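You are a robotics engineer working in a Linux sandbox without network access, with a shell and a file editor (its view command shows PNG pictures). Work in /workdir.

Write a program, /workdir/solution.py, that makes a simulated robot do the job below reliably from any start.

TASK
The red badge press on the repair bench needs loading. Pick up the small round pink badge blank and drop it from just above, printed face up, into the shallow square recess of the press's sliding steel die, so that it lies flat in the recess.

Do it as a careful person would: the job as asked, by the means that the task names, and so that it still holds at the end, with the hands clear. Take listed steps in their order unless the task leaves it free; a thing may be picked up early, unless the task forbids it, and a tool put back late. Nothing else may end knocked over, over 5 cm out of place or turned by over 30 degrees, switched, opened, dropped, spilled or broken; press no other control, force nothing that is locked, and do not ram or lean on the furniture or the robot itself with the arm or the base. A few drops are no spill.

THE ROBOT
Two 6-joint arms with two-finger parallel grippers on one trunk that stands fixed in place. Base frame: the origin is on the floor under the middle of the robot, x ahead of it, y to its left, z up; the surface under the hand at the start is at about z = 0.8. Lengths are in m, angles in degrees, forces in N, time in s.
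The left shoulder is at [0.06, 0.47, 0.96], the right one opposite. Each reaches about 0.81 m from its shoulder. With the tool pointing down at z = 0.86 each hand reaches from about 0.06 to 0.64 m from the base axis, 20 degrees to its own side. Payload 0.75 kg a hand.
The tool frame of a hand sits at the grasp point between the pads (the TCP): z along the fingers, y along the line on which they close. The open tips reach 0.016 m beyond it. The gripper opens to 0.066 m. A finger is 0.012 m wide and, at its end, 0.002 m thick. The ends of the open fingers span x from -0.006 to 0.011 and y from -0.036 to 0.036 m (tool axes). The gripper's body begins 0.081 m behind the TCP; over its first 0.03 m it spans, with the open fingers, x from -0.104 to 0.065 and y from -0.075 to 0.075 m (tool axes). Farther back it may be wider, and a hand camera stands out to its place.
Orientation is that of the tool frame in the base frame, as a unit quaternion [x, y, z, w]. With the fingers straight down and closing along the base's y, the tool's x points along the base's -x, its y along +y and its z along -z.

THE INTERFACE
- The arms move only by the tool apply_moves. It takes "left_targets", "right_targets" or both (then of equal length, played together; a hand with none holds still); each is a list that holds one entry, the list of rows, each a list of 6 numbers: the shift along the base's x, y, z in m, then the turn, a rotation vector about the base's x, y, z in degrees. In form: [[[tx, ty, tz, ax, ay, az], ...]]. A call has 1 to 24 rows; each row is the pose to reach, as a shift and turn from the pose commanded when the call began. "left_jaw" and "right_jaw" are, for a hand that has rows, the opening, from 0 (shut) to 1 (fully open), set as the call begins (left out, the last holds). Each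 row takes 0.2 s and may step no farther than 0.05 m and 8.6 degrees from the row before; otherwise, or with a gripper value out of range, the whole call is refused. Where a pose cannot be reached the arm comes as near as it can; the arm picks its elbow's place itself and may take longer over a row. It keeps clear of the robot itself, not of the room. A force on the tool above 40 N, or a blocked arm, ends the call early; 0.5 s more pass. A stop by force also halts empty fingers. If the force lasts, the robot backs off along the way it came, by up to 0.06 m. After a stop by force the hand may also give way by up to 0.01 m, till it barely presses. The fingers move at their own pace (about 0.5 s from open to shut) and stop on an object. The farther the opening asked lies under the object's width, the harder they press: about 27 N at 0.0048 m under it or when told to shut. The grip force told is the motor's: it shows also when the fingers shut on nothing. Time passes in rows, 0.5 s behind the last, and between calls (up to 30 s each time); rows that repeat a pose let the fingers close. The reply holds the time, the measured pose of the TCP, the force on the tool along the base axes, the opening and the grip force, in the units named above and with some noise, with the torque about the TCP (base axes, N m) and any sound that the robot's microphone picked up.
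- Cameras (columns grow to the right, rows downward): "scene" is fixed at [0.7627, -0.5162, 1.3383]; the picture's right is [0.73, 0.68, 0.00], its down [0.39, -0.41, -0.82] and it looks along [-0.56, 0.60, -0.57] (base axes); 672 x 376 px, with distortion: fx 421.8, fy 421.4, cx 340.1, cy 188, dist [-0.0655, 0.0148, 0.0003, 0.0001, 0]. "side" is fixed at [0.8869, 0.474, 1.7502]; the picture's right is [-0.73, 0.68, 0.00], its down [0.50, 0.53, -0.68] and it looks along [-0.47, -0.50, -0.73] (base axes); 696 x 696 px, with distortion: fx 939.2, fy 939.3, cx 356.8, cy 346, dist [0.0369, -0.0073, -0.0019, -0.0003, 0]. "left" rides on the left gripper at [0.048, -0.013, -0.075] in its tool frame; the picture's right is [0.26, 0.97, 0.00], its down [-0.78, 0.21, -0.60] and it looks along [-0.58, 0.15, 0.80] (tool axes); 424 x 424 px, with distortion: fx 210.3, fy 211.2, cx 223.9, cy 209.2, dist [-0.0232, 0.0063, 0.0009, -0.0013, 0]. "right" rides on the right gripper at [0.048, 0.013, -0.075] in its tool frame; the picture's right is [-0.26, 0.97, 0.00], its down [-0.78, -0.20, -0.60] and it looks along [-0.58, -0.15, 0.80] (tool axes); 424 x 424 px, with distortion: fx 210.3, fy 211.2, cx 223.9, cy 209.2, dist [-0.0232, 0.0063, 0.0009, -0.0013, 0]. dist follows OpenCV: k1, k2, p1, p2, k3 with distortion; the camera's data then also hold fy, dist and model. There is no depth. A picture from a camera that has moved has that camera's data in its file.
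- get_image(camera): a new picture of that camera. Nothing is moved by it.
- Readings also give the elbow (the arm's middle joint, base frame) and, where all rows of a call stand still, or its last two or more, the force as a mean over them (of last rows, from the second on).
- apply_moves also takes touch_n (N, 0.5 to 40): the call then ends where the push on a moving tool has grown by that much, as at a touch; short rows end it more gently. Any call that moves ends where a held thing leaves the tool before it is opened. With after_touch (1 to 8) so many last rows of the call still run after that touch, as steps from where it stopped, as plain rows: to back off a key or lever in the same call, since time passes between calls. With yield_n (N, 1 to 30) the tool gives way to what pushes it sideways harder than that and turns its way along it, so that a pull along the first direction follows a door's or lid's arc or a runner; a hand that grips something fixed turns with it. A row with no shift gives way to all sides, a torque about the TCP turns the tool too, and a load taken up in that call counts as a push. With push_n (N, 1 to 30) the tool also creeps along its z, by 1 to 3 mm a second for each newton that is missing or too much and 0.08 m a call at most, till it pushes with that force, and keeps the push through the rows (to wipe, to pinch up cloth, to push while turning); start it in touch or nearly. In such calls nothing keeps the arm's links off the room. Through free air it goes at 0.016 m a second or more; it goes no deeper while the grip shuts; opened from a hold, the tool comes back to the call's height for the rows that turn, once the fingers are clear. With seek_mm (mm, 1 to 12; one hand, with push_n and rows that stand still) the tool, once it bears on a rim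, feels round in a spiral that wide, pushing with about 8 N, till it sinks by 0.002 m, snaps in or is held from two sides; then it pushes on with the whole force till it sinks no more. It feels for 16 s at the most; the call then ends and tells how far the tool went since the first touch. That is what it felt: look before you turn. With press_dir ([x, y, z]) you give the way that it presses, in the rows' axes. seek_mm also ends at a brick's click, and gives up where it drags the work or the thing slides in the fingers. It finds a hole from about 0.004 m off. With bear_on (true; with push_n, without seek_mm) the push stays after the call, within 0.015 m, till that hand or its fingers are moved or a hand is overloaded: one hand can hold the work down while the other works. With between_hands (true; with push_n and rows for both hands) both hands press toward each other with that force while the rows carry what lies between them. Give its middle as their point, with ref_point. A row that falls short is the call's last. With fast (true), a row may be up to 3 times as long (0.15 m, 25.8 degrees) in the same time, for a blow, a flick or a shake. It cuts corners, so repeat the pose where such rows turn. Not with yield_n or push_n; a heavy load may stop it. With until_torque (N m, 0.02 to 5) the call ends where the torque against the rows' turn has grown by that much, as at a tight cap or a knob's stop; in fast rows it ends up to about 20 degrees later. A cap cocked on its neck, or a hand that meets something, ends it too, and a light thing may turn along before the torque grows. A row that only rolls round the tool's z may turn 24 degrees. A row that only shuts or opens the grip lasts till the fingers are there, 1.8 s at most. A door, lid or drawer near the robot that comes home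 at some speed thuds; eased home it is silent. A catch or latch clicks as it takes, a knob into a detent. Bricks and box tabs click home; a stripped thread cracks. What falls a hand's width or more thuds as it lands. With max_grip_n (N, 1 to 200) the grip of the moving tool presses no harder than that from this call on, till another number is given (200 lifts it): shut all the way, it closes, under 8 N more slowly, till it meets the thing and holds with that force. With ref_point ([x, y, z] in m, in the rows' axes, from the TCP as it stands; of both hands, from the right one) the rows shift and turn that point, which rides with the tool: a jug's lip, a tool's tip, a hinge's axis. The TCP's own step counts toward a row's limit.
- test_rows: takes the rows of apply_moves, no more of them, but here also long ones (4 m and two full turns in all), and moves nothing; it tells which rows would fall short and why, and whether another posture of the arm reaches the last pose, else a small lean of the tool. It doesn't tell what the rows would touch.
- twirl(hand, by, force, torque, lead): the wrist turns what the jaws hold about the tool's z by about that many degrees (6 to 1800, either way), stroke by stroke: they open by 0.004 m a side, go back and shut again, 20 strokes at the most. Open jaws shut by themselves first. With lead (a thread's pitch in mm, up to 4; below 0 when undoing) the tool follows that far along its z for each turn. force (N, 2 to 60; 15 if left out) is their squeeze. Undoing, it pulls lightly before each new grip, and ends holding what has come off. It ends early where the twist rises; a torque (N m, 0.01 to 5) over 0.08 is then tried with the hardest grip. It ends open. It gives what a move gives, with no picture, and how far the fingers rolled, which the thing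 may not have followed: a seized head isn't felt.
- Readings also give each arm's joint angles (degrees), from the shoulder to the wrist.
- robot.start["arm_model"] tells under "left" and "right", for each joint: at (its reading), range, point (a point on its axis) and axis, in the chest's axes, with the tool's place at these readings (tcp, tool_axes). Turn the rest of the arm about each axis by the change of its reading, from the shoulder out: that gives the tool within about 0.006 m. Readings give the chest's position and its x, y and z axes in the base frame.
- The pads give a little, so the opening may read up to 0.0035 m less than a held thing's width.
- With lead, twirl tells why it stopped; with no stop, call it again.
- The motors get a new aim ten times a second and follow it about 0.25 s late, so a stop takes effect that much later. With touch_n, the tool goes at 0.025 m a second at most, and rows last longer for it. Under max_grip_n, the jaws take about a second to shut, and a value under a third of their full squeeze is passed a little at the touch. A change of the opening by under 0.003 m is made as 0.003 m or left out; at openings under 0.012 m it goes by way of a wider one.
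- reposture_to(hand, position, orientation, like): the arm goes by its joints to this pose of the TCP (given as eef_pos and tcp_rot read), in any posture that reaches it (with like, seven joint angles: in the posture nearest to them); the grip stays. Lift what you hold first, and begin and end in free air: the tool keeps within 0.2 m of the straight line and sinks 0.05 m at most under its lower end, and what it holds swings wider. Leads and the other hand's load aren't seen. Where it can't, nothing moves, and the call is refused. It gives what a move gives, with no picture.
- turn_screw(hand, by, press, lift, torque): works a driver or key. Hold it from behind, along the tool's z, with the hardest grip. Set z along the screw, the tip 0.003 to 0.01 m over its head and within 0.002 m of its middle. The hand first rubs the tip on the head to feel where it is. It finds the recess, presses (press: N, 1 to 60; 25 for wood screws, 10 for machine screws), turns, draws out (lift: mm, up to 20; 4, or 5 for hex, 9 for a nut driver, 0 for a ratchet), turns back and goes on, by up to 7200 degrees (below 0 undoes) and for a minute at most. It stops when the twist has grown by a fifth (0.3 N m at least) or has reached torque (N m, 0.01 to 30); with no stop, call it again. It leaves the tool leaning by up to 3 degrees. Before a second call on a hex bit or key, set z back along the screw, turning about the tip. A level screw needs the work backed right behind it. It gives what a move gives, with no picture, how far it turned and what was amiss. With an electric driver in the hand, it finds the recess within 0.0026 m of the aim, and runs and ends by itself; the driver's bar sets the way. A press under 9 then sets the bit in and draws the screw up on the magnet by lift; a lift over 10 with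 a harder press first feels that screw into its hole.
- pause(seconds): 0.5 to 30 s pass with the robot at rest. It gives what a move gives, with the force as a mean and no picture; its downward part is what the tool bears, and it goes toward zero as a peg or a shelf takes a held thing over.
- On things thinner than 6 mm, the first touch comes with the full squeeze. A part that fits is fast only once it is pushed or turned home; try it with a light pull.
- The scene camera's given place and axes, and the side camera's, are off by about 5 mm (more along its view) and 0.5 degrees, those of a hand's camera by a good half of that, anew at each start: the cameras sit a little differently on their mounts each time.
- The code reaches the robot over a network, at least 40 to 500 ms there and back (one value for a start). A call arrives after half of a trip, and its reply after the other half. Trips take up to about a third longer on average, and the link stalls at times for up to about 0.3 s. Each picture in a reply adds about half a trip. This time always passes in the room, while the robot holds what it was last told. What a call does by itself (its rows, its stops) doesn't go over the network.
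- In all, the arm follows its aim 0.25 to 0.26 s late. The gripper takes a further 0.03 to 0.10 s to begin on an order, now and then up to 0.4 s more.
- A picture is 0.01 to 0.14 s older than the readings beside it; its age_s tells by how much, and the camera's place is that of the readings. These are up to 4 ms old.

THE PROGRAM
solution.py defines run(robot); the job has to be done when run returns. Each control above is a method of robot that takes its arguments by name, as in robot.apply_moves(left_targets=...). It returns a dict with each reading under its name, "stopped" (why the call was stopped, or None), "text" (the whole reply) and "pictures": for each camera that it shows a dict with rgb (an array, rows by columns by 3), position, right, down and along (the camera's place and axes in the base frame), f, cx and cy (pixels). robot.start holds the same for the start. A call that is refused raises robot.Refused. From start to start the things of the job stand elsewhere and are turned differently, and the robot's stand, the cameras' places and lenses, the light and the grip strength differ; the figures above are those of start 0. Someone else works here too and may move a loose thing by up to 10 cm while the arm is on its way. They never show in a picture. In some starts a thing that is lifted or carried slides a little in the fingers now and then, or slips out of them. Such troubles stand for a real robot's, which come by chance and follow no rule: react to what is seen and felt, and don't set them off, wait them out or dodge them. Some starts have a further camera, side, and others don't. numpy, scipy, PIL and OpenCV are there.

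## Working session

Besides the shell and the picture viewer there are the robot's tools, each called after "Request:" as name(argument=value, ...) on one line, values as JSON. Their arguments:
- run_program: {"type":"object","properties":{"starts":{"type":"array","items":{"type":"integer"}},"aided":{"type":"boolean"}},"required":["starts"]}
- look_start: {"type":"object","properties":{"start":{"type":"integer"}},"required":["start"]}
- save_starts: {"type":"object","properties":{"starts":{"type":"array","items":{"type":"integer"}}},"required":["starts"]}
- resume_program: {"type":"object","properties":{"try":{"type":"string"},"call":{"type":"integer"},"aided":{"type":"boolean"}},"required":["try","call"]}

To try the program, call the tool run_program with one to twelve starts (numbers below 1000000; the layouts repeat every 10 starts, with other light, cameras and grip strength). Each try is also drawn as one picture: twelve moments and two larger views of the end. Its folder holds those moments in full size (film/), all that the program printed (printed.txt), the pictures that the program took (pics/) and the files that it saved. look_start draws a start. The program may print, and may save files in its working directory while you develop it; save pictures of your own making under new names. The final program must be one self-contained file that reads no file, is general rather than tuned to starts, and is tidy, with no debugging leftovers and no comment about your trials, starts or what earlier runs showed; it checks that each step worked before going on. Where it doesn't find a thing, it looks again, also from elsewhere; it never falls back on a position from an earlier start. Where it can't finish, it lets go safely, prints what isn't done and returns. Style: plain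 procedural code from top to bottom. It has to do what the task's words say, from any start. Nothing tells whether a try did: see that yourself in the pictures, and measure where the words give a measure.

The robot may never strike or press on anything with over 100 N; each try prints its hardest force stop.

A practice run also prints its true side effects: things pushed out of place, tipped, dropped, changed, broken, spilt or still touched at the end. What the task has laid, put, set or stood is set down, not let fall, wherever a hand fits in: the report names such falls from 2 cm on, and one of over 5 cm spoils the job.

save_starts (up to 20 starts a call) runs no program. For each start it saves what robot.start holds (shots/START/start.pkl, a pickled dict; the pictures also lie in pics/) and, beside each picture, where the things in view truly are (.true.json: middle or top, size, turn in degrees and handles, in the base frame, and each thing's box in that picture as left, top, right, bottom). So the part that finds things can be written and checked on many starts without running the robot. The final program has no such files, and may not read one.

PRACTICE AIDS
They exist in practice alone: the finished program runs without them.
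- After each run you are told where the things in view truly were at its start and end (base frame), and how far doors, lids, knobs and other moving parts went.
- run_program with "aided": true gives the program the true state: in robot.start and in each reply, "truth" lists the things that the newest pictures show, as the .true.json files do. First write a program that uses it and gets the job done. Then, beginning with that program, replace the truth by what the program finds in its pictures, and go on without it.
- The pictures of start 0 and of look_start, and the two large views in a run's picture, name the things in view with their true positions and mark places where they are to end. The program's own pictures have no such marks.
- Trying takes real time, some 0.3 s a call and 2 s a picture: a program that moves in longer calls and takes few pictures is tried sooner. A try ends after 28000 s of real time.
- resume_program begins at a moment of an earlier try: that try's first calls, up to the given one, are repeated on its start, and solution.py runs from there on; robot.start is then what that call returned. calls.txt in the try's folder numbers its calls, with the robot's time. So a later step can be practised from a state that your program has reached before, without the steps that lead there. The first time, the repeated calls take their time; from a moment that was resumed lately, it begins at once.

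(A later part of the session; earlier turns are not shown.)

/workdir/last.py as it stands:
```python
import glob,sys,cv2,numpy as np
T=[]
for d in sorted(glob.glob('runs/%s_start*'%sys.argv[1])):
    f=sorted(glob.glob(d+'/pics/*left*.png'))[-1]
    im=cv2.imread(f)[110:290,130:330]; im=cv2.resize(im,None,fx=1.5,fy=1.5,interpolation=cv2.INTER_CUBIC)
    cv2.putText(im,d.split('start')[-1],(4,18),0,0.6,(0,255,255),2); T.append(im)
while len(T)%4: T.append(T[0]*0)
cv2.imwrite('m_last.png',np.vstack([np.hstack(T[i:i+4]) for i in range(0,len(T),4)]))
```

View /workdir/m_last.png

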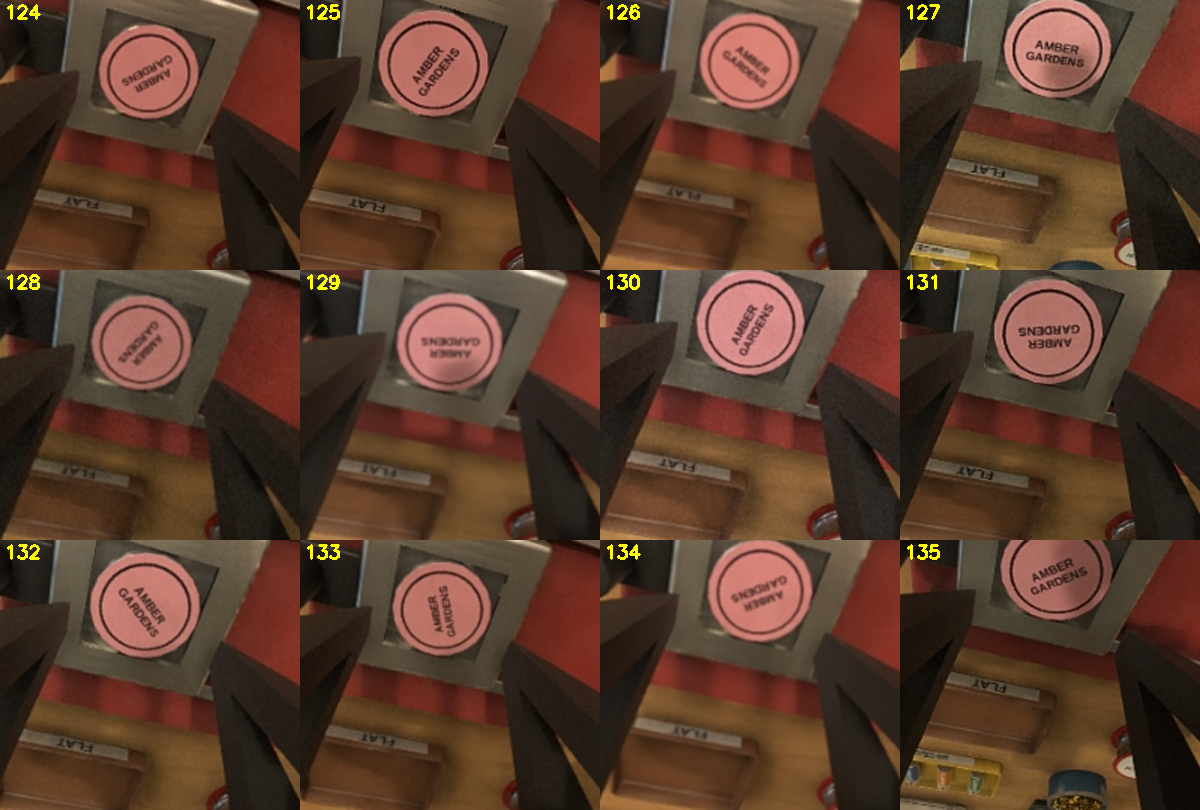

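Request:
run_program(starts=[2040,3171,4802,5933,6214,7545,8386,9727,10458,21369,32787,43514])

```text
start 2040: the program ran to its end; ended at 126 s after 84 calls; force stops 0; side effects: none; picture: runs/030_start2040/film.png
truly, at the start (base frame, m): badge blank middle [0.47, -0.202, 0.802], turned 85.0 degrees; badge press die cup top [0.41, 0.11, 0.837], turned 0.0 degrees; badge press lever middle [0.41, 0.189, 1.139], turned to -0.0 degrees (shut 0.0, open 55.0); badge press ram middle [0.41, 0.225, 0.9], slid to 0.0 (shut 0.0, open 0.029); badge press die middle [0.41, 0.105, 0.829], slid to 0.0 (shut 0.0, open 0.115); battery tester test button middle [0.57, -0.084, 0.829], slid to -0.0 (shut 0.0, open 0.002); badge press middle [0.41, 0.19, 0.895], turned 0.0 degrees; battery tester bay spring middle [0.545, -0.046, 0.827], slid to -0.0 (shut 0.0, open 0.003); yellow patch cable middle [0.601, -0.26, 0.804]; battery tester middle [0.585, -0.065, 0.816], turned -90.0 degrees; grey patch cable middle [0.601, -0.41, 0.804]; flat batteries tray middle [0.56, 0.095, 0.808], turned -90.0 degrees; solder reel middle [0.56, 0.23, 0.813], turned -90.0 degrees; yellow patch plug middle [0.741, -0.235, 0.807], turned -97.0 degrees; yellow patch plug middle [0.741, -0.285, 0.807], turned 95.0 degrees; felt bench block middle [0.715, -0.055, 0.812], turned -90.0 degrees
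truly, at the end (base frame, m): badge blank middle [0.41, 0.11, 0.839], turned 169.0 degrees; badge press die cup top [0.41, 0.11, 0.837], turned 0.0 degrees; badge press ram middle [0.41, 0.225, 0.9], slid to 0.0 (shut 0.0, open 0.029); badge press middle [0.41, 0.19, 0.895], turned 0.0 degrees; badge press die middle [0.41, 0.105, 0.829], slid to 0.0 (shut 0.0, open 0.115); badge press lever middle [0.41, 0.189, 1.139], turned to -0.0 degrees (shut 0.0, open 55.0); solder reel middle [0.56, 0.23, 0.813], turned -90.0 degrees; yellow patch cable middle [0.601, -0.26, 0.804]; grey patch cable middle [0.601, -0.41, 0.804]; flat batteries tray middle [0.56, 0.095, 0.808], turned -90.0 degrees; pedal board middle [0.58, 0.37, 0.81], turned -95.0 degrees; battery tester test button middle [0.57, -0.084, 0.829], slid to -0.0 (shut 0.0, open 0.002); battery tester bay spring middle [0.545, -0.046, 0.827], slid to -0.0 (shut 0.0, open 0.003); battery tester middle [0.585, -0.065, 0.816], turned -90.0 degrees
truly, parts that move: badge press lever turns from 0 (shut) to 55 (open) degrees: -0 at the start, -0 to -0 on the way, -0 at the end; badge press ram slides from 0 (shut) to 29 (open) mm: 0 at the start, 0 to 0 on the way, 0 at the end; badge press die slides from 0 (shut) to 115 (open) mm: 0 at the start, 0 to 0 on the way, 0 at the end; battery tester test button slides from 0 (shut) to 2 (open) mm: -0 at the start, -0 to -0 on the way, -0 at the end; battery tester bay spring slides from 0 (shut) to 3 (open) mm: -0 at the start, -0 to -0 on the way, -0 at the end
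Trying again: the right arm stopped: stopped in row 13 (right hand): the held thing left the tool; the commanded pose is now the measured one.
Trying again: the blank is no longer in the hand.
The blank lies flat in the die's recess, printed face up.

start 3171: the program ran to its end; ended at 92 s after 53 calls; force stops 0; side effects: none; picture: runs/030_start3171/film.png
truly, at the start (base frame, m): badge blank middle [0.352, -0.094, 0.802], turned -146.0 degrees; badge press die cup top [0.41, 0.11, 0.837], turned 0.0 degrees; badge press ram middle [0.41, 0.225, 0.9], slid to 0.0 (shut 0.0, open 0.029); badge press lever middle [0.41, 0.189, 1.139], turned to -0.0 degrees (shut 0.0, open 55.0); badge press middle [0.41, 0.19, 0.895], turned 0.0 degrees; badge press die middle [0.41, 0.105, 0.829], slid to 0.0 (shut 0.0, open 0.115); battery tester bay spring middle [0.545, -0.046, 0.827], slid to -0.0 (shut 0.0, open 0.003); battery tester test button middle [0.57, -0.084, 0.829], slid to -0.0 (shut 0.0, open 0.002); solder reel middle [0.56, 0.23, 0.813], turned -90.0 degrees; flat batteries tray middle [0.56, 0.095, 0.808], turned -90.0 degrees; battery tester middle [0.585, -0.065, 0.816], turned -90.0 degrees; yellow patch cable middle [0.601, -0.26, 0.804]; pedal board middle [0.58, 0.37, 0.81], turned -95.0 degrees; brass tip cleaner middle [0.67, 0.21, 0.815], turned -90.0 degrees; battery middle [0.69, 0.101, 0.811], turned -90.0 degrees; battery middle [0.69, -0.001, 0.811], turned -90.0 degrees
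truly, at the end (base frame, m): badge blank middle [0.41, 0.109, 0.839], turned -74.0 degrees; badge press die cup top [0.41, 0.11, 0.837], turned 0.0 degrees; badge press ram middle [0.41, 0.225, 0.9], slid to 0.0 (shut 0.0, open 0.029); badge press middle [0.41, 0.19, 0.895], turned 0.0 degrees; badge press die middle [0.41, 0.105, 0.829], slid to 0.0 (shut 0.0, open 0.115); badge press lever middle [0.41, 0.189, 1.139], turned to -0.0 degrees (shut 0.0, open 55.0); solder reel middle [0.56, 0.23, 0.813], turned -90.0 degrees; yellow patch cable middle [0.601, -0.26, 0.804]; grey patch cable middle [0.601, -0.41, 0.804]; flat batteries tray middle [0.56, 0.095, 0.808], turned -90.0 degrees; pedal board middle [0.58, 0.37, 0.81], turned -95.0 degrees; battery tester test button middle [0.57, -0.084, 0.829], slid to -0.0 (shut 0.0, open 0.002); battery tester bay spring middle [0.545, -0.046, 0.827], slid to -0.0 (shut 0.0, open 0.003); battery tester middle [0.585, -0.065, 0.816], turned -90.0 degrees
truly, parts that move: badge press ram slides from 0 (shut) to 29 (open) mm: 0 at the start, 0 to 0 on the way, 0 at the end; badge press lever turns from 0 (shut) to 55 (open) degrees: -0 at the start, -0 to -0 on the way, -0 at the end; badge press die slides from 0 (shut) to 115 (open) mm: 0 at the start, 0 to 0 on the way, 0 at the end; battery tester bay spring slides from 0 (shut) to 3 (open) mm: -0 at the start, -0 to -0 on the way, -0 at the end; battery tester test button slides from 0 (shut) to 2 (open) mm: -0 at the start, -0 to -0 on the way, -0 at the end
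The blank lies flat in the die's recess, printed face up.

start 4802: the program ran to its end; ended at 121 s after 55 calls; force stops 0; side effects: none; picture: runs/030_start4802/film.png
truly, at the start (base frame, m): badge blank middle [0.489, -0.161, 0.802], turned -28.0 degrees; badge press die cup top [0.41, 0.11, 0.837], turned 0.0 degrees; badge press lever middle [0.41, 0.189, 1.139], turned to -0.0 degrees (shut 0.0, open 55.0); badge press ram middle [0.41, 0.225, 0.9], slid to 0.0 (shut 0.0, open 0.029); badge press die middle [0.41, 0.105, 0.829], slid to 0.0 (shut 0.0, open 0.115); badge press middle [0.41, 0.19, 0.895], turned 0.0 degrees; flat batteries tray middle [0.56, 0.095, 0.808], turned -90.0 degrees; battery tester bay spring middle [0.545, -0.046, 0.827], slid to -0.0 (shut 0.0, open 0.003); solder reel middle [0.56, 0.23, 0.813], turned -90.0 degrees; battery tester test button middle [0.57, -0.084, 0.829], slid to -0.0 (shut 0.0, open 0.002); battery tester middle [0.585, -0.065, 0.816], turned -90.0 degrees; yellow patch cable middle [0.601, -0.26, 0.804]; brass tip cleaner middle [0.67, 0.21, 0.815], turned -90.0 degrees; battery middle [0.69, 0.101, 0.811], turned -90.0 degrees; battery middle [0.69, 0.067, 0.811], turned -90.0 degrees; battery middle [0.69, 0.033, 0.811], turned -90.0 degrees
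truly, at the end (base frame, m): badge blank middle [0.409, 0.11, 0.839], turned 56.0 degrees; badge press die cup top [0.41, 0.11, 0.837], turned 0.0 degrees; badge press ram middle [0.41, 0.225, 0.9], slid to 0.0 (shut 0.0, open 0.029); badge press middle [0.41, 0.19, 0.895], turned 0.0 degrees; badge press die middle [0.41, 0.105, 0.829], slid to 0.0 (shut 0.0, open 0.115); badge press lever middle [0.41, 0.189, 1.139], turned to -0.0 degrees (shut 0.0, open 55.0); solder reel middle [0.56, 0.23, 0.813], turned -90.0 degrees; yellow patch cable middle [0.601, -0.26, 0.804]; grey patch cable middle [0.601, -0.41, 0.804]; flat batteries tray middle [0.56, 0.095, 0.808], turned -90.0 degrees; battery tester test button middle [0.57, -0.084, 0.829], slid to -0.0 (shut 0.0, open 0.002); battery tester bay spring middle [0.545, -0.046, 0.827], slid to -0.0 (shut 0.0, open 0.003); pedal board middle [0.58, 0.37, 0.81], turned -95.0 degrees; battery tester middle [0.585, -0.065, 0.816], turned -90.0 degrees
truly, parts that move: badge press lever turns from 0 (shut) to 55 (open) degrees: -0 at the start, -0 to -0 on the way, -0 at the end; badge press ram slides from 0 (shut) to 29 (open) mm: 0 at the start, 0 to 0 on the way, 0 at the end; badge press die slides from 0 (shut) to 115 (open) mm: 0 at the start, 0 to 0 on the way, 0 at the end; battery tester bay spring slides from 0 (shut) to 3 (open) mm: -0 at the start, -0 to -0 on the way, -0 at the end; battery tester test button slides from 0 (shut) to 2 (open) mm: -0 at the start, -0 to -0 on the way, -0 at the end
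The blank lies flat in the die's recess, printed face up.

start 5933: the program ran to its end; ended at 96 s after 53 calls; force stops 0; side effects: none; picture: runs/030_start5933/film.png
truly, at the start (base frame, m): badge blank middle [0.419, -0.006, 0.802], turned 175.0 degrees; badge press die cup top [0.41, 0.11, 0.837], turned 0.0 degrees; badge press lever middle [0.41, 0.189, 1.139], turned to -0.0 degrees (shut 0.0, open 55.0); badge press ram middle [0.41, 0.225, 0.9], slid to 0.0 (shut 0.0, open 0.029); badge press middle [0.41, 0.19, 0.895], turned 0.0 degrees; badge press die middle [0.41, 0.105, 0.829], slid to 0.0 (shut 0.0, open 0.115); battery tester bay spring middle [0.545, -0.046, 0.827], slid to -0.0 (shut 0.0, open 0.003); battery tester test button middle [0.57, -0.084, 0.829], slid to -0.0 (shut 0.0, open 0.002); battery tester middle [0.585, -0.065, 0.816], turned -90.0 degrees; solder reel middle [0.56, 0.23, 0.813], turned -90.0 degrees; flat batteries tray middle [0.56, 0.095, 0.808], turned -90.0 degrees; pedal board middle [0.58, 0.37, 0.81], turned -95.0 degrees; yellow patch cable middle [0.601, -0.26, 0.804]; battery middle [0.69, -0.001, 0.811], turned -90.0 degrees; brass tip cleaner middle [0.67, 0.21, 0.815], turned -90.0 degrees; battery middle [0.69, 0.033, 0.811], turned -90.0 degrees
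truly, at the end (base frame, m): badge blank middle [0.409, 0.11, 0.839], turned -111.0 degrees; badge press die cup top [0.41, 0.11, 0.837], turned 0.0 degrees; badge press ram middle [0.41, 0.225, 0.9], slid to 0.0 (shut 0.0, open 0.029); badge press middle [0.41, 0.19, 0.895], turned 0.0 degrees; badge press die middle [0.41, 0.105, 0.829], slid to 0.0 (shut 0.0, open 0.115); badge press lever middle [0.41, 0.189, 1.139], turned to -0.0 degrees (shut 0.0, open 55.0); solder reel middle [0.56, 0.23, 0.813], turned -90.0 degrees; yellow patch cable middle [0.601, -0.26, 0.804]; grey patch cable middle [0.601, -0.41, 0.804]; flat batteries tray middle [0.56, 0.095, 0.808], turned -90.0 degrees; pedal board middle [0.58, 0.37, 0.81], turned -95.0 degrees; battery tester test button middle [0.57, -0.084, 0.829], slid to -0.0 (shut 0.0, open 0.002); battery tester bay spring middle [0.545, -0.046, 0.827], slid to -0.0 (shut 0.0, open 0.003); battery tester middle [0.585, -0.065, 0.816], turned -90.0 degrees
truly, parts that move: badge press lever turns from 0 (shut) to 55 (open) degrees: -0 at the start, -0 to -0 on the way, -0 at the end; badge press ram slides from 0 (shut) to 29 (open) mm: 0 at the start, 0 to 0 on the way, 0 at the end; badge press die slides from 0 (shut) to 115 (open) mm: 0 at the start, 0 to 0 on the way, 0 at the end; battery tester bay spring slides from 0 (shut) to 3 (open) mm: -0 at the start, -0 to -0 on the way, -0 at the end; battery tester test button slides from 0 (shut) to 2 (open) mm: -0 at the start, -0 to -0 on the way, -0 at the end
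Trying again: the blank is not where it was seen.
The blank lies flat in the die's recess, printed face up.

start 6214: the program ran to its end; ended at 113 s after 69 calls; force stops 0; side effects: none; picture: runs/030_start6214/film.png
truly, at the start (base frame, m): badge blank middle [0.51, -0.015, 0.802], turned -116.0 degrees; badge press die cup top [0.46, 0.11, 0.837], turned 0.0 degrees; badge press lever middle [0.46, 0.189, 1.139], turned to -0.0 degrees (shut 0.0, open 55.0); badge press ram middle [0.46, 0.225, 0.9], slid to 0.0 (shut 0.0, open 0.029); badge press middle [0.46, 0.19, 0.895], turned 0.0 degrees; badge press die middle [0.46, 0.105, 0.829], slid to 0.0 (shut 0.0, open 0.115); solder reel middle [0.61, 0.23, 0.813], turned -90.0 degrees; battery tester bay spring middle [0.595, -0.046, 0.827], slid to -0.0 (shut 0.0, open 0.003); battery tester test button middle [0.62, -0.084, 0.829], slid to -0.0 (shut 0.0, open 0.002); pedal board middle [0.63, 0.37, 0.81], turned -95.0 degrees; battery tester middle [0.635, -0.065, 0.816], turned -90.0 degrees; flat batteries tray middle [0.61, 0.095, 0.808], turned -90.0 degrees; brass tip cleaner middle [0.72, 0.21, 0.815], turned -90.0 degrees; weak valves tray middle [0.61, 0.53, 0.808], turned -90.0 degrees; yellow patch cable middle [0.651, -0.26, 0.804]; preamp board middle [0.75, 0.37, 0.81], turned -86.0 degrees
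truly, at the end (base frame, m): badge blank middle [0.46, 0.11, 0.839], turned -69.0 degrees; badge press die cup top [0.46, 0.11, 0.837], turned 0.0 degrees; badge press ram middle [0.46, 0.225, 0.9], slid to 0.0 (shut 0.0, open 0.029); badge press middle [0.46, 0.19, 0.895], turned 0.0 degrees; badge press die middle [0.46, 0.105, 0.829], slid to 0.0 (shut 0.0, open 0.115); badge press lever middle [0.46, 0.189, 1.139], turned to -0.0 degrees (shut 0.0, open 55.0); solder reel middle [0.61, 0.23, 0.813], turned -90.0 degrees; flat batteries tray middle [0.61, 0.095, 0.808], turned -90.0 degrees; pedal board middle [0.63, 0.37, 0.81], turned -95.0 degrees; yellow patch cable middle [0.651, -0.26, 0.804]; grey patch cable middle [0.651, -0.41, 0.804]; battery tester bay spring middle [0.595, -0.046, 0.827], slid to -0.0 (shut 0.0, open 0.003); battery tester test button middle [0.62, -0.084, 0.829], slid to -0.0 (shut 0.0, open 0.002)
truly, parts that move: badge press lever turns from 0 (shut) to 55 (open) degrees: -0 at the start, -0 to -0 on the way, -0 at the end; badge press ram slides from 0 (shut) to 29 (open) mm: 0 at the start, 0 to 0 on the way, 0 at the end; badge press die slides from 0 (shut) to 115 (open) mm: 0 at the start, 0 to 0 on the way, 0 at the end; battery tester bay spring slides from 0 (shut) to 3 (open) mm: -0 at the start, -0 to -0 on the way, -0 at the end; battery tester test button slides from 0 (shut) to 2 (open) mm: -0 at the start, -0 to -0 on the way, -0 at the end
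The blank lies flat in the die's recess, printed face up.

start 7545: the program ran to its end; ended at 74 s after 40 calls; force stops 0; side effects: none; picture: runs/030_start7545/film.png
truly, at the start (base frame, m): badge blank middle [0.307, -0.093, 0.802], turned 93.0 degrees; badge press die cup top [0.41, 0.11, 0.837], turned 0.0 degrees; badge press lever middle [0.41, 0.189, 1.139], turned to -0.0 degrees (shut 0.0, open 55.0); badge press ram middle [0.41, 0.225, 0.9], slid to 0.0 (shut 0.0, open 0.029); badge press middle [0.41, 0.19, 0.895], turned 0.0 degrees; badge press die middle [0.41, 0.105, 0.829], slid to 0.0 (shut 0.0, open 0.115); battery tester bay spring middle [0.545, -0.046, 0.827], slid to -0.0 (shut 0.0, open 0.003); battery tester test button middle [0.57, -0.084, 0.829], slid to -0.0 (shut 0.0, open 0.002); battery tester middle [0.585, -0.065, 0.816], turned -90.0 degrees; flat batteries tray middle [0.56, 0.095, 0.808], turned -90.0 degrees; solder reel middle [0.56, 0.23, 0.813], turned -90.0 degrees
truly, at the end (base frame, m): badge blank middle [0.41, 0.11, 0.839], turned 151.0 degrees; badge press die cup top [0.41, 0.11, 0.837], turned 0.0 degrees; badge press ram middle [0.41, 0.225, 0.9], slid to 0.0 (shut 0.0, open 0.029); badge press middle [0.41, 0.19, 0.895], turned 0.0 degrees; badge press die middle [0.41, 0.105, 0.829], slid to 0.0 (shut 0.0, open 0.115); badge press lever middle [0.41, 0.189, 1.139], turned to -0.0 degrees (shut 0.0, open 55.0); solder reel middle [0.56, 0.23, 0.813], turned -90.0 degrees; yellow patch cable middle [0.601, -0.26, 0.804]; grey patch cable middle [0.601, -0.41, 0.804]; flat batteries tray middle [0.56, 0.095, 0.808], turned -90.0 degrees; battery tester test button middle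 [0.57, -0.084, 0.829], slid to -0.0 (shut 0.0, open 0.002); battery tester bay spring middle [0.545, -0.046, 0.827], slid to -0.0 (shut 0.0, open 0.003); pedal board middle [0.58, 0.37, 0.81], turned -95.0 degrees; battery tester middle [0.585, -0.065, 0.816], turned -90.0 degrees
truly, parts that move: badge press lever turns from 0 (shut) to 55 (open) degrees: -0 at the start, -0 to -0 on the way, -0 at the end; badge press ram slides from 0 (shut) to 29 (open) mm: 0 at the start, 0 to 0 on the way, 0 at the end; badge press die slides from 0 (shut) to 115 (open) mm: 0 at the start, 0 to 0 on the way, 0 at the end; battery tester bay spring slides from 0 (shut) to 3 (open) mm: -0 at the start, -0 to -0 on the way, -0 at the end; battery tester test button slides from 0 (shut) to 2 (open) mm: -0 at the start, -0 to -0 on the way, -0 at the end
The blank lies flat in the die's recess, printed face up.

start 8386: the program ran to its end; ended at 96 s after 51 calls; force stops 0; side effects: none; picture: runs/030_start8386/film.png
truly, at the start (base frame, m): badge blank middle [0.371, -0.101, 0.802], turned -2.0 degrees; badge press die cup top [0.41, 0.11, 0.837], turned 0.0 degrees; badge press lever middle [0.41, 0.189, 1.139], turned to -0.0 degrees (shut 0.0, open 55.0); badge press ram middle [0.41, 0.225, 0.9], slid to 0.0 (shut 0.0, open 0.029); badge press die middle [0.41, 0.105, 0.829], slid to 0.0 (shut 0.0, open 0.115); badge press middle [0.41, 0.19, 0.895], turned 0.0 degrees; battery tester bay spring middle [0.545, -0.046, 0.827], slid to -0.0 (shut 0.0, open 0.003); battery tester test button middle [0.57, -0.084, 0.829], slid to -0.0 (shut 0.0, open 0.002); battery tester middle [0.585, -0.065, 0.816], turned -90.0 degrees; flat batteries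 tray middle [0.56, 0.095, 0.808], turned -90.0 degrees; solder reel middle [0.56, 0.23, 0.813], turned -90.0 degrees; yellow patch cable middle [0.601, -0.26, 0.804]; brass tip cleaner middle [0.67, 0.21, 0.815], turned -90.0 degrees; battery middle [0.69, -0.001, 0.811], turned -90.0 degrees; battery middle [0.69, 0.101, 0.811], turned -90.0 degrees; battery middle [0.69, 0.067, 0.811], turned -90.0 degrees
truly, at the end (base frame, m): badge blank middle [0.41, 0.11, 0.839], turned -9.0 degrees; badge press die cup top [0.41, 0.11, 0.837], turned 0.0 degrees; badge press ram middle [0.41, 0.225, 0.9], slid to 0.0 (shut 0.0, open 0.029); badge press middle [0.41, 0.19, 0.895], turned 0.0 degrees; badge press die middle [0.41, 0.105, 0.829], slid to 0.0 (shut 0.0, open 0.115); badge press lever middle [0.41, 0.189, 1.139], turned to -0.0 degrees (shut 0.0, open 55.0); solder reel middle [0.56, 0.23, 0.813], turned -90.0 degrees; yellow patch cable middle [0.601, -0.26, 0.804]; grey patch cable middle [0.601, -0.41, 0.804]; flat batteries tray middle [0.56, 0.095, 0.808], turned -90.0 degrees; battery tester test button middle [0.57, -0.084, 0.829], slid to -0.0 (shut 0.0, open 0.002); battery tester bay spring middle [0.545, -0.046, 0.827], slid to -0.0 (shut 0.0, open 0.003); pedal board middle [0.58, 0.37, 0.81], turned -95.0 degrees; battery tester middle [0.585, -0.065, 0.816], turned -90.0 degrees
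truly, parts that move: badge press lever turns from 0 (shut) to 55 (open) degrees: -0 at the start, -0 to -0 on the way, -0 at the end; badge press ram slides from 0 (shut) to 29 (open) mm: 0 at the start, 0 to 0 on the way, 0 at the end; badge press die slides from 0 (shut) to 115 (open) mm: 0 at the start, 0 to 0 on the way, 0 at the end; battery tester bay spring slides from 0 (shut) to 3 (open) mm: -0 at the start, -0 to -0 on the way, -0 at the end; battery tester test button slides from 0 (shut) to 2 (open) mm: -0 at the start, -0 to -0 on the way, -0 at the end
Trying again: the blank is not where it was seen.
The blank lies flat in the die's recess, printed face up.

start 9727: the program ran to its end; ended at 77 s after 46 calls; force stops 0; side effects: none; picture: runs/030_start9727/film.png
truly, at the start (base frame, m): badge blank middle [0.394, 0.029, 0.802], turned 73.0 degrees; badge press die cup top [0.41, 0.16, 0.837], turned 0.0 degrees; badge press ram middle [0.41, 0.275, 0.9], slid to 0.0 (shut 0.0, open 0.029); badge press lever middle [0.41, 0.239, 1.139], turned to -0.0 degrees (shut 0.0, open 55.0); badge press middle [0.41, 0.24, 0.895], turned 0.0 degrees; solder reel middle [0.56, 0.28, 0.813], turned -90.0 degrees; pedal board middle [0.58, 0.42, 0.81], turned -95.0 degrees; badge press die middle [0.41, 0.155, 0.829], slid to 0.0 (shut 0.0, open 0.115); brass tip cleaner middle [0.67, 0.26, 0.815], turned -90.0 degrees; flat batteries tray middle [0.56, 0.145, 0.808], turned -90.0 degrees; preamp board middle [0.7, 0.42, 0.81], turned -86.0 degrees; weak valves tray middle [0.56, 0.58, 0.808], turned -90.0 degrees; soldering iron middle [0.792, 0.27, 0.902], turned -90.0 degrees; battery middle [0.69, 0.151, 0.811], turned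 -90.0 degrees; battery tester bay spring middle [0.545, 0.004, 0.827], slid to -0.0 (shut 0.0, open 0.003); battery tester test button middle [0.57, -0.034, 0.829], slid to -0.0 (shut 0.0, open 0.002)
truly, at the end (base frame, m): badge blank middle [0.41, 0.16, 0.839], turned 125.0 degrees; badge press die cup top [0.41, 0.16, 0.837], turned 0.0 degrees; badge press ram middle [0.41, 0.275, 0.9], slid to 0.0 (shut 0.0, open 0.029); badge press middle [0.41, 0.24, 0.895], turned 0.0 degrees; badge press die middle [0.41, 0.155, 0.829], slid to 0.0 (shut 0.0, open 0.115); badge press lever middle [0.41, 0.239, 1.139], turned to -0.0 degrees (shut 0.0, open 55.0); solder reel middle [0.56, 0.28, 0.813], turned -90.0 degrees; grey patch cable middle [0.601, -0.36, 0.804]; yellow patch cable middle [0.601, -0.21, 0.804]; flat batteries tray middle [0.56, 0.145, 0.808], turned -90.0 degrees; pedal board middle [0.58, 0.42, 0.81], turned -95.0 degrees; cassette middle [0.57, -0.56, 0.804], turned -98.0 degrees; battery tester test button middle [0.57, -0.034, 0.829], slid to -0.0 (shut 0.0, open 0.002); battery tester bay spring middle [0.545, 0.004, 0.827], slid to -0.0 (shut 0.0, open 0.003)
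truly, parts that move: badge press ram slides from 0 (shut) to 29 (open) mm: 0 at the start, 0 to 0 on the way, 0 at the end; badge press lever turns from 0 (shut) to 55 (open) degrees: -0 at the start, -0 to -0 on the way, -0 at the end; badge press die slides from 0 (shut) to 115 (open) mm: 0 at the start, 0 to 0 on the way, 0 at the end; battery tester bay spring slides from 0 (shut) to 3 (open) mm: -0 at the start, -0 to -0 on the way, -0 at the end; battery tester test button slides from 0 (shut) to 2 (open) mm: -0 at the start, -0 to -0 on the way, -0 at the end
The blank lies flat in the die's recess, printed face up.

start 10458: the program ran to its end; ended at 127 s after 74 calls; force stops 0; side effects: none; picture: runs/030_start10458/film.png
truly, at the start (base frame, m): badge blank middle [0.407, -0.06, 0.802], turned -91.0 degrees; badge press die cup top [0.41, 0.16, 0.837], turned 0.0 degrees; badge press lever middle [0.41, 0.239, 1.139], turned to -0.0 degrees (shut 0.0, open 55.0); badge press ram middle [0.41, 0.275, 0.9], slid to 0.0 (shut 0.0, open 0.029); badge press die middle [0.41, 0.155, 0.829], slid to 0.0 (shut 0.0, open 0.115); badge press middle [0.41, 0.24, 0.895], turned 0.0 degrees; battery tester test button middle [0.57, -0.034, 0.829], slid to -0.0 (shut 0.0, open 0.002); battery tester middle [0.585, -0.015, 0.816], turned -90.0 degrees; yellow patch cable middle [0.601, -0.21, 0.804]; flat batteries tray middle [0.56, 0.145, 0.808], turned -90.0 degrees; solder reel middle [0.56, 0.28, 0.813], turned -90.0 degrees; battery middle [0.69, 0.049, 0.811], turned -90.0 degrees; felt bench block middle [0.715, -0.005, 0.812], turned -90.0 degrees; battery middle [0.69, 0.083, 0.811], turned -90.0 degrees; grey patch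 cable middle [0.601, -0.36, 0.804]; battery tray middle [0.69, 0.1, 0.807], turned -90.0 degrees
truly, at the end (base frame, m): badge blank middle [0.41, 0.16, 0.839], turned -26.0 degrees; badge press die cup top [0.41, 0.16, 0.837], turned 0.0 degrees; badge press ram middle [0.41, 0.275, 0.9], slid to 0.0 (shut 0.0, open 0.029); badge press middle [0.41, 0.24, 0.895], turned 0.0 degrees; badge press die middle [0.41, 0.155, 0.829], slid to 0.0 (shut 0.0, open 0.115); badge press lever middle [0.41, 0.239, 1.139], turned to -0.0 degrees (shut 0.0, open 55.0); solder reel middle [0.56, 0.28, 0.813], turned -90.0 degrees; grey patch cable middle [0.601, -0.36, 0.804]; yellow patch cable middle [0.601, -0.21, 0.804]; flat batteries tray middle [0.56, 0.145, 0.808], turned -90.0 degrees; pedal board middle [0.58, 0.42, 0.81], turned -95.0 degrees; cassette middle [0.57, -0.56, 0.804], turned -98.0 degrees; battery tester test button middle [0.57, -0.034, 0.829], slid to -0.0 (shut 0.0, open 0.002)
truly, parts that move: badge press lever turns from 0 (shut) to 55 (open) degrees: -0 at the start, -0 to -0 on the way, -0 at the end; badge press ram slides from 0 (shut) to 29 (open) mm: 0 at the start, 0 to 0 on the way, 0 at the end; badge press die slides from 0 (shut) to 115 (open) mm: 0 at the start, 0 to 0 on the way, 0 at the end; battery tester test button slides from 0 (shut) to 2 (open) mm: -0 at the start, -0 to -0 on the way, -0 at the end; battery tester bay spring slides from 0 (shut) to 3 (open) mm: -0 at the start, -0 to -0 on the way, -0 at the end
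The blank lies flat in the die's recess, printed face up.

start 21369: the program ran to its end; ended at 96 s after 52 calls; force stops 0; side effects: none; picture: runs/030_start21369/film.png
truly, at the start (base frame, m): badge blank middle [0.503, -0.177, 0.802], turned -148.0 degrees; badge press die cup top [0.46, 0.06, 0.837], turned 0.0 degrees; badge press ram middle [0.46, 0.175, 0.9], slid to 0.0 (shut 0.0, open 0.029); badge press lever middle [0.46, 0.139, 1.139], turned to -0.0 degrees (shut 0.0, open 55.0); badge press die middle [0.46, 0.055, 0.829], slid to 0.0 (shut 0.0, open 0.115); badge press middle [0.46, 0.14, 0.895], turned 0.0 degrees; flat batteries tray middle [0.61, 0.045, 0.808], turned -90.0 degrees; solder reel middle [0.61, 0.18, 0.813], turned -90.0 degrees; battery tester bay spring middle [0.595, -0.096, 0.827], slid to -0.0 (shut 0.0, open 0.003); battery tester test button middle [0.62, -0.134, 0.829], slid to -0.0 (shut 0.0, open 0.002); battery tester middle [0.635, -0.115, 0.816], turned -90.0 degrees; pedal board middle [0.63, 0.32, 0.81], turned -95.0 degrees; brass tip cleaner middle [0.72, 0.16, 0.815], turned -90.0 degrees; battery middle [0.74, 0.051, 0.811], turned -90.0 degrees; yellow patch cable middle [0.651, -0.31, 0.804]; battery middle [0.74, 0.017, 0.811], turned -90.0 degrees
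truly, at the end (base frame, m): badge blank middle [0.459, 0.06, 0.839], turned -78.0 degrees; badge press die cup top [0.46, 0.06, 0.837], turned 0.0 degrees; badge press ram middle [0.46, 0.175, 0.9], slid to 0.0 (shut 0.0, open 0.029); badge press middle [0.46, 0.14, 0.895], turned 0.0 degrees; badge press die middle [0.46, 0.055, 0.829], slid to 0.0 (shut 0.0, open 0.115); badge press lever middle [0.46, 0.139, 1.139], turned to -0.0 degrees (shut 0.0, open 55.0); solder reel middle [0.61, 0.18, 0.813], turned -90.0 degrees; flat batteries tray middle [0.61, 0.045, 0.808], turned -90.0 degrees; pedal board middle [0.63, 0.32, 0.81], turned -95.0 degrees; yellow patch cable middle [0.651, -0.31, 0.804]; battery tester bay spring middle [0.595, -0.096, 0.827], slid to -0.0 (shut 0.0, open 0.003); battery tester test button middle [0.62, -0.134, 0.829], slid to -0.0 (shut 0.0, open 0.002); grey patch cable middle [0.651, -0.46, 0.804]
truly, parts that move: badge press ram slides from 0 (shut) to 29 (open) mm: 0 at the start, 0 to 0 on the way, 0 at the end; badge press lever turns from 0 (shut) to 55 (open) degrees: -0 at the start, -0 to -0 on the way, -0 at the end; badge press die slides from 0 (shut) to 115 (open) mm: 0 at the start, 0 to 0 on the way, 0 at the end; battery tester bay spring slides from 0 (shut) to 3 (open) mm: -0 at the start, -0 to -0 on the way, -0 at the end; battery tester test button slides from 0 (shut) to 2 (open) mm: -0 at the start, -0 to -0 on the way, -0 at the end
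The blank lies flat in the die's recess, printed face up.

start 32787: the program ran to its end; ended at 79 s after 50 calls; force stops 0; side effects: none; picture: runs/030_start32787/film.png
truly, at the start (base frame, m): badge blank middle [0.394, 0.029, 0.802], turned 73.0 degrees; badge press die cup top [0.41, 0.16, 0.837], turned 0.0 degrees; badge press lever middle [0.41, 0.239, 1.139], turned to -0.0 degrees (shut 0.0, open 55.0); badge press ram middle [0.41, 0.275, 0.9], slid to 0.0 (shut 0.0, open 0.029); badge press middle [0.41, 0.24, 0.895], turned 0.0 degrees; badge press die middle [0.41, 0.155, 0.829], slid to 0.0 (shut 0.0, open 0.115); battery tester bay spring middle [0.545, 0.004, 0.827], slid to -0.0 (shut 0.0, open 0.003); battery tester test button middle [0.57, -0.034, 0.829], slid to -0.0 (shut 0.0, open 0.002); battery tester middle [0.585, -0.015, 0.816], turned -90.0 degrees; flat batteries tray middle [0.56, 0.145, 0.808], turned -90.0 degrees; solder reel middle [0.56, 0.28, 0.813], turned -90.0 degrees; yellow patch cable middle [0.601, -0.21, 0.804]
truly, at the end (base frame, m): badge blank middle [0.409, 0.161, 0.839], turned 125.0 degrees; badge press die cup top [0.41, 0.16, 0.837], turned 0.0 degrees; badge press ram middle [0.41, 0.275, 0.9], slid to 0.0 (shut 0.0, open 0.029); badge press middle [0.41, 0.24, 0.895], turned 0.0 degrees; badge press die middle [0.41, 0.155, 0.829], slid to 0.0 (shut 0.0, open 0.115); badge press lever middle [0.41, 0.239, 1.139], turned to -0.0 degrees (shut 0.0, open 55.0); solder reel middle [0.56, 0.28, 0.813], turned -90.0 degrees; grey patch cable middle [0.601, -0.36, 0.804]; flat batteries tray middle [0.56, 0.145, 0.808], turned -90.0 degrees; yellow patch cable middle [0.601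, -0.21, 0.804]; pedal board middle [0.58, 0.42, 0.81], turned -95.0 degrees; cassette middle [0.57, -0.56, 0.804], turned -98.0 degrees; battery tester bay spring middle [0.545, 0.004, 0.827], slid to -0.0 (shut 0.0, open 0.003); battery tester test button middle [0.57, -0.034, 0.829], slid to -0.0 (shut 0.0, open 0.002)
truly, parts that move: badge press lever turns from 0 (shut) to 55 (open) degrees: -0 at the start, -0 to -0 on the way, -0 at the end; badge press ram slides from 0 (shut) to 29 (open) mm: 0 at the start, 0 to 0 on the way, 0 at the end; badge press die slides from 0 (shut) to 115 (open) mm: 0 at the start, 0 to 0 on the way, 0 at the end; battery tester bay spring slides from 0 (shut) to 3 (open) mm: -0 at the start, -0 to -0 on the way, -0 at the end; battery tester test button slides from 0 (shut) to 2 (open) mm: -0 at the start, -0 to -0 on the way, -0 at the end
The blank lies flat in the die's recess, printed face up.

start 43514: the program ran to its end; ended at 223 s after 117 calls; force stops 0; side effects: none; picture: runs/030_start43514/film.png
truly, at the start (base frame, m): badge blank middle [0.51, -0.015, 0.802], turned -116.0 degrees; badge press die cup top [0.46, 0.11, 0.837], turned 0.0 degrees; badge press lever middle [0.46, 0.189, 1.139], turned to -0.0 degrees (shut 0.0, open 55.0); badge press ram middle [0.46, 0.225, 0.9], slid to 0.0 (shut 0.0, open 0.029); badge press die middle [0.46, 0.105, 0.829], slid to 0.0 (shut 0.0, open 0.115); badge press middle [0.46, 0.19, 0.895], turned 0.0 degrees; battery tester bay spring middle [0.595, -0.046, 0.827], slid to -0.0 (shut 0.0, open 0.003); battery tester test button middle [0.62, -0.084, 0.829], slid to -0.0 (shut 0.0, open 0.002); battery tester middle [0.635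, -0.065, 0.816], turned -90.0 degrees
truly, at the end (base frame, m): badge blank middle [0.46, 0.11, 0.839], turned -78.0 degrees; badge press die cup top [0.46, 0.11, 0.837], turned 0.0 degrees; badge press ram middle [0.46, 0.225, 0.9], slid to 0.0 (shut 0.0, open 0.029); badge press middle [0.46, 0.19, 0.895], turned 0.0 degrees; badge press die middle [0.46, 0.105, 0.829], slid to 0.0 (shut 0.0, open 0.115); badge press lever middle [0.46, 0.189, 1.139], turned to -0.0 degrees (shut 0.0, open 55.0); solder reel middle [0.61, 0.23, 0.813], turned -90.0 degrees; flat batteries tray middle [0.61, 0.095, 0.808], turned -90.0 degrees; pedal board middle [0.63, 0.37, 0.81], turned -95.0 degrees; yellow patch cable middle [0.651, -0.26, 0.804]; grey patch cable middle [0.651, -0.41, 0.804]; battery tester bay spring middle [0.595, -0.046, 0.827], slid to -0.0 (shut 0.0, open 0.003); battery tester test button middle [0.62, -0.084, 0.829], slid to -0.0 (shut 0.0, open 0.002)
truly, parts that move: badge press lever turns from 0 (shut) to 55 (open) degrees: -0 at the start, -0 to -0 on the way, -0 at the end; badge press ram slides from 0 (shut) to 29 (open) mm: 0 at the start, 0 to 0 on the way, 0 at the end; badge press die slides from 0 (shut) to 115 (open) mm: 0 at the start, 0 to 0 on the way, 0 at the end; battery tester bay spring slides from 0 (shut) to 3 (open) mm: -0 at the start, -0 to -0 on the way, -0 at the end; battery tester test button slides from 0 (shut) to 2 (open) mm: -0 at the start, -0 to -0 on the way, -0 at the end
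Trying again: the left arm stopped: stopped in row 7 (left hand): the held thing left the tool; the commanded pose is now the measured one.
Trying again: the blank is no longer in the hand.
Trying again: the left arm stopped: stopped in row 15 (left hand): the held thing left the tool; the commanded pose is now the measured one.
Trying again: the blank is no longer in the hand.
The blank lies flat in the die's recess, printed face up.
```

```bash
cd /workdir; python last.py 030; md5sum solution.py final_v1.py
```

```text
a11da45475395ae04b6b0085448867de  solution.py
a11da45475395ae04b6b0085448867de  final_v1.py
```

View /workdir/m_last.png

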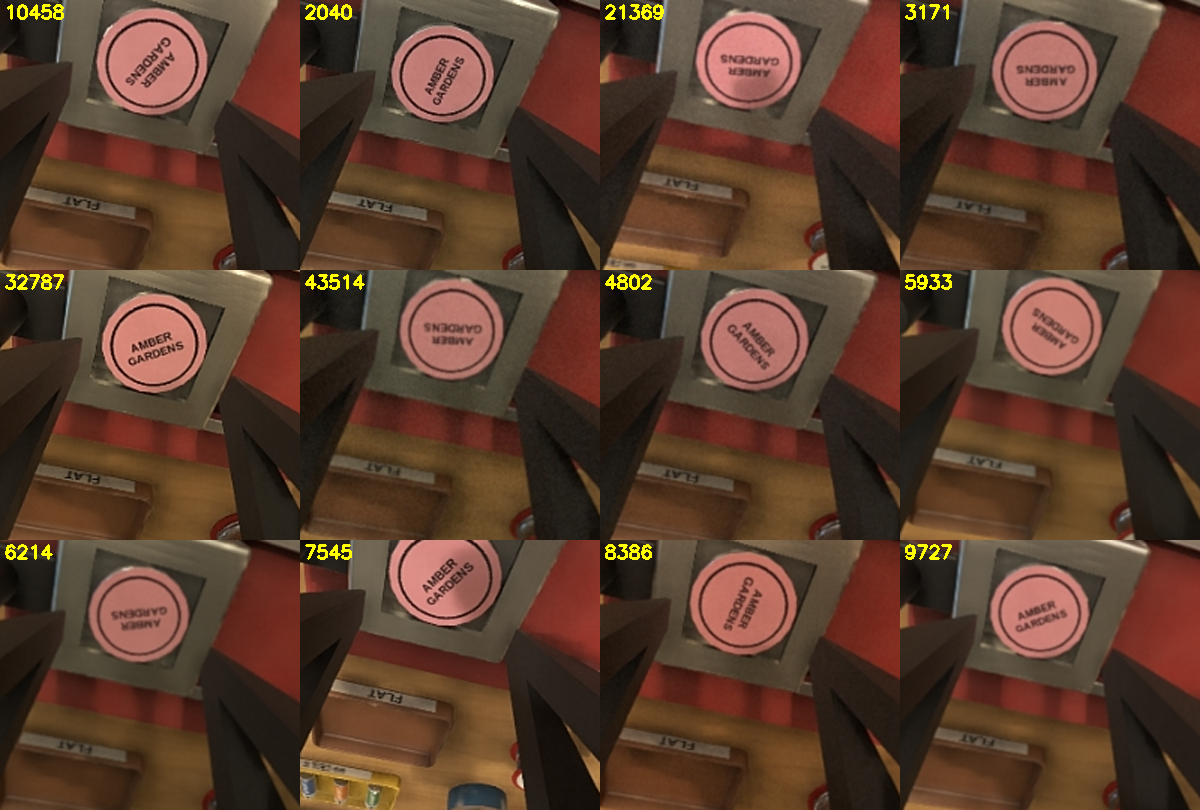

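View /workdir/runs/030_start43514/film.png

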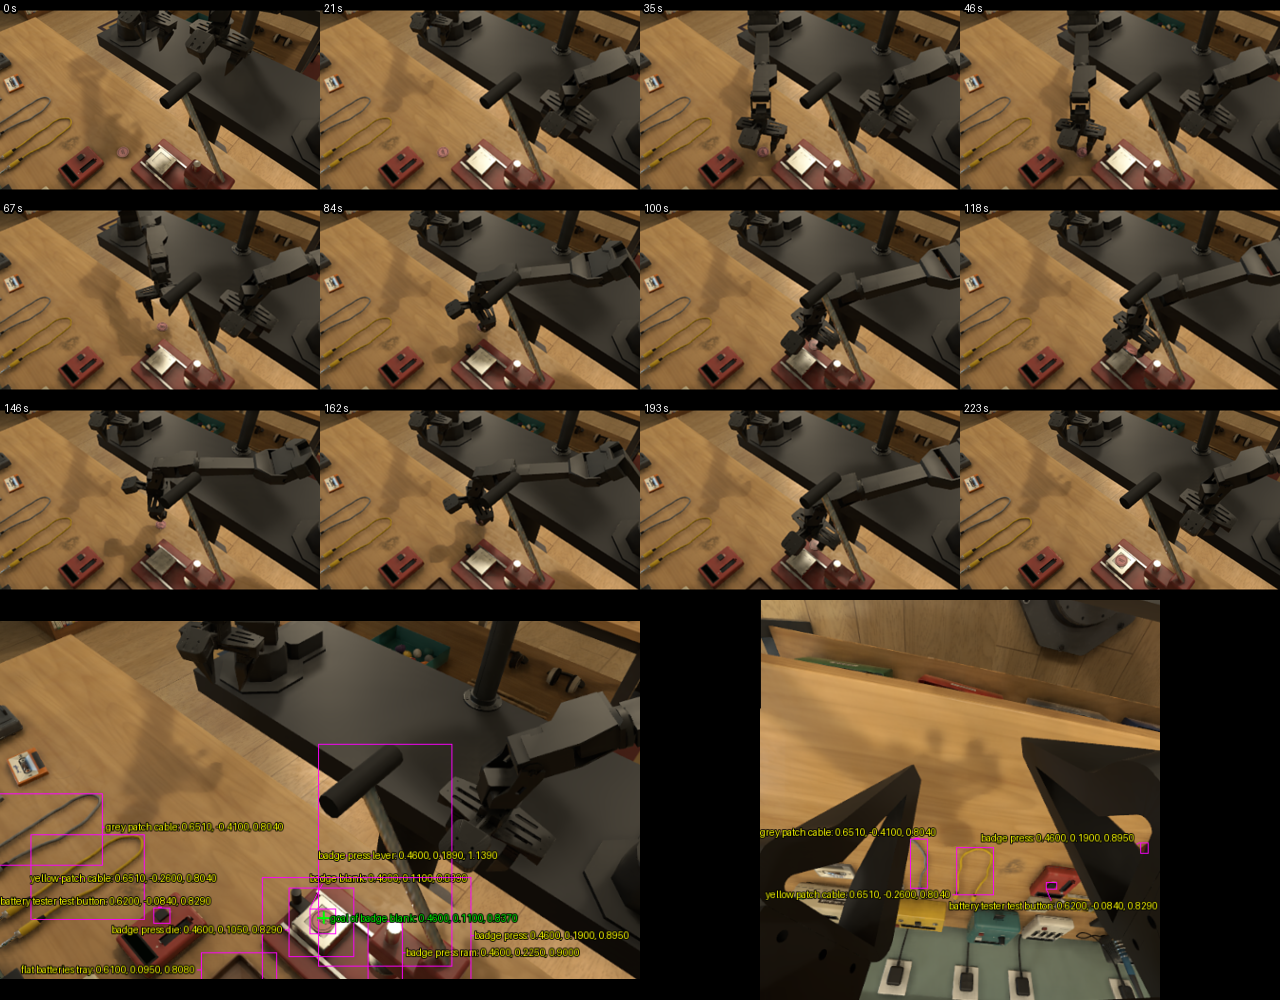

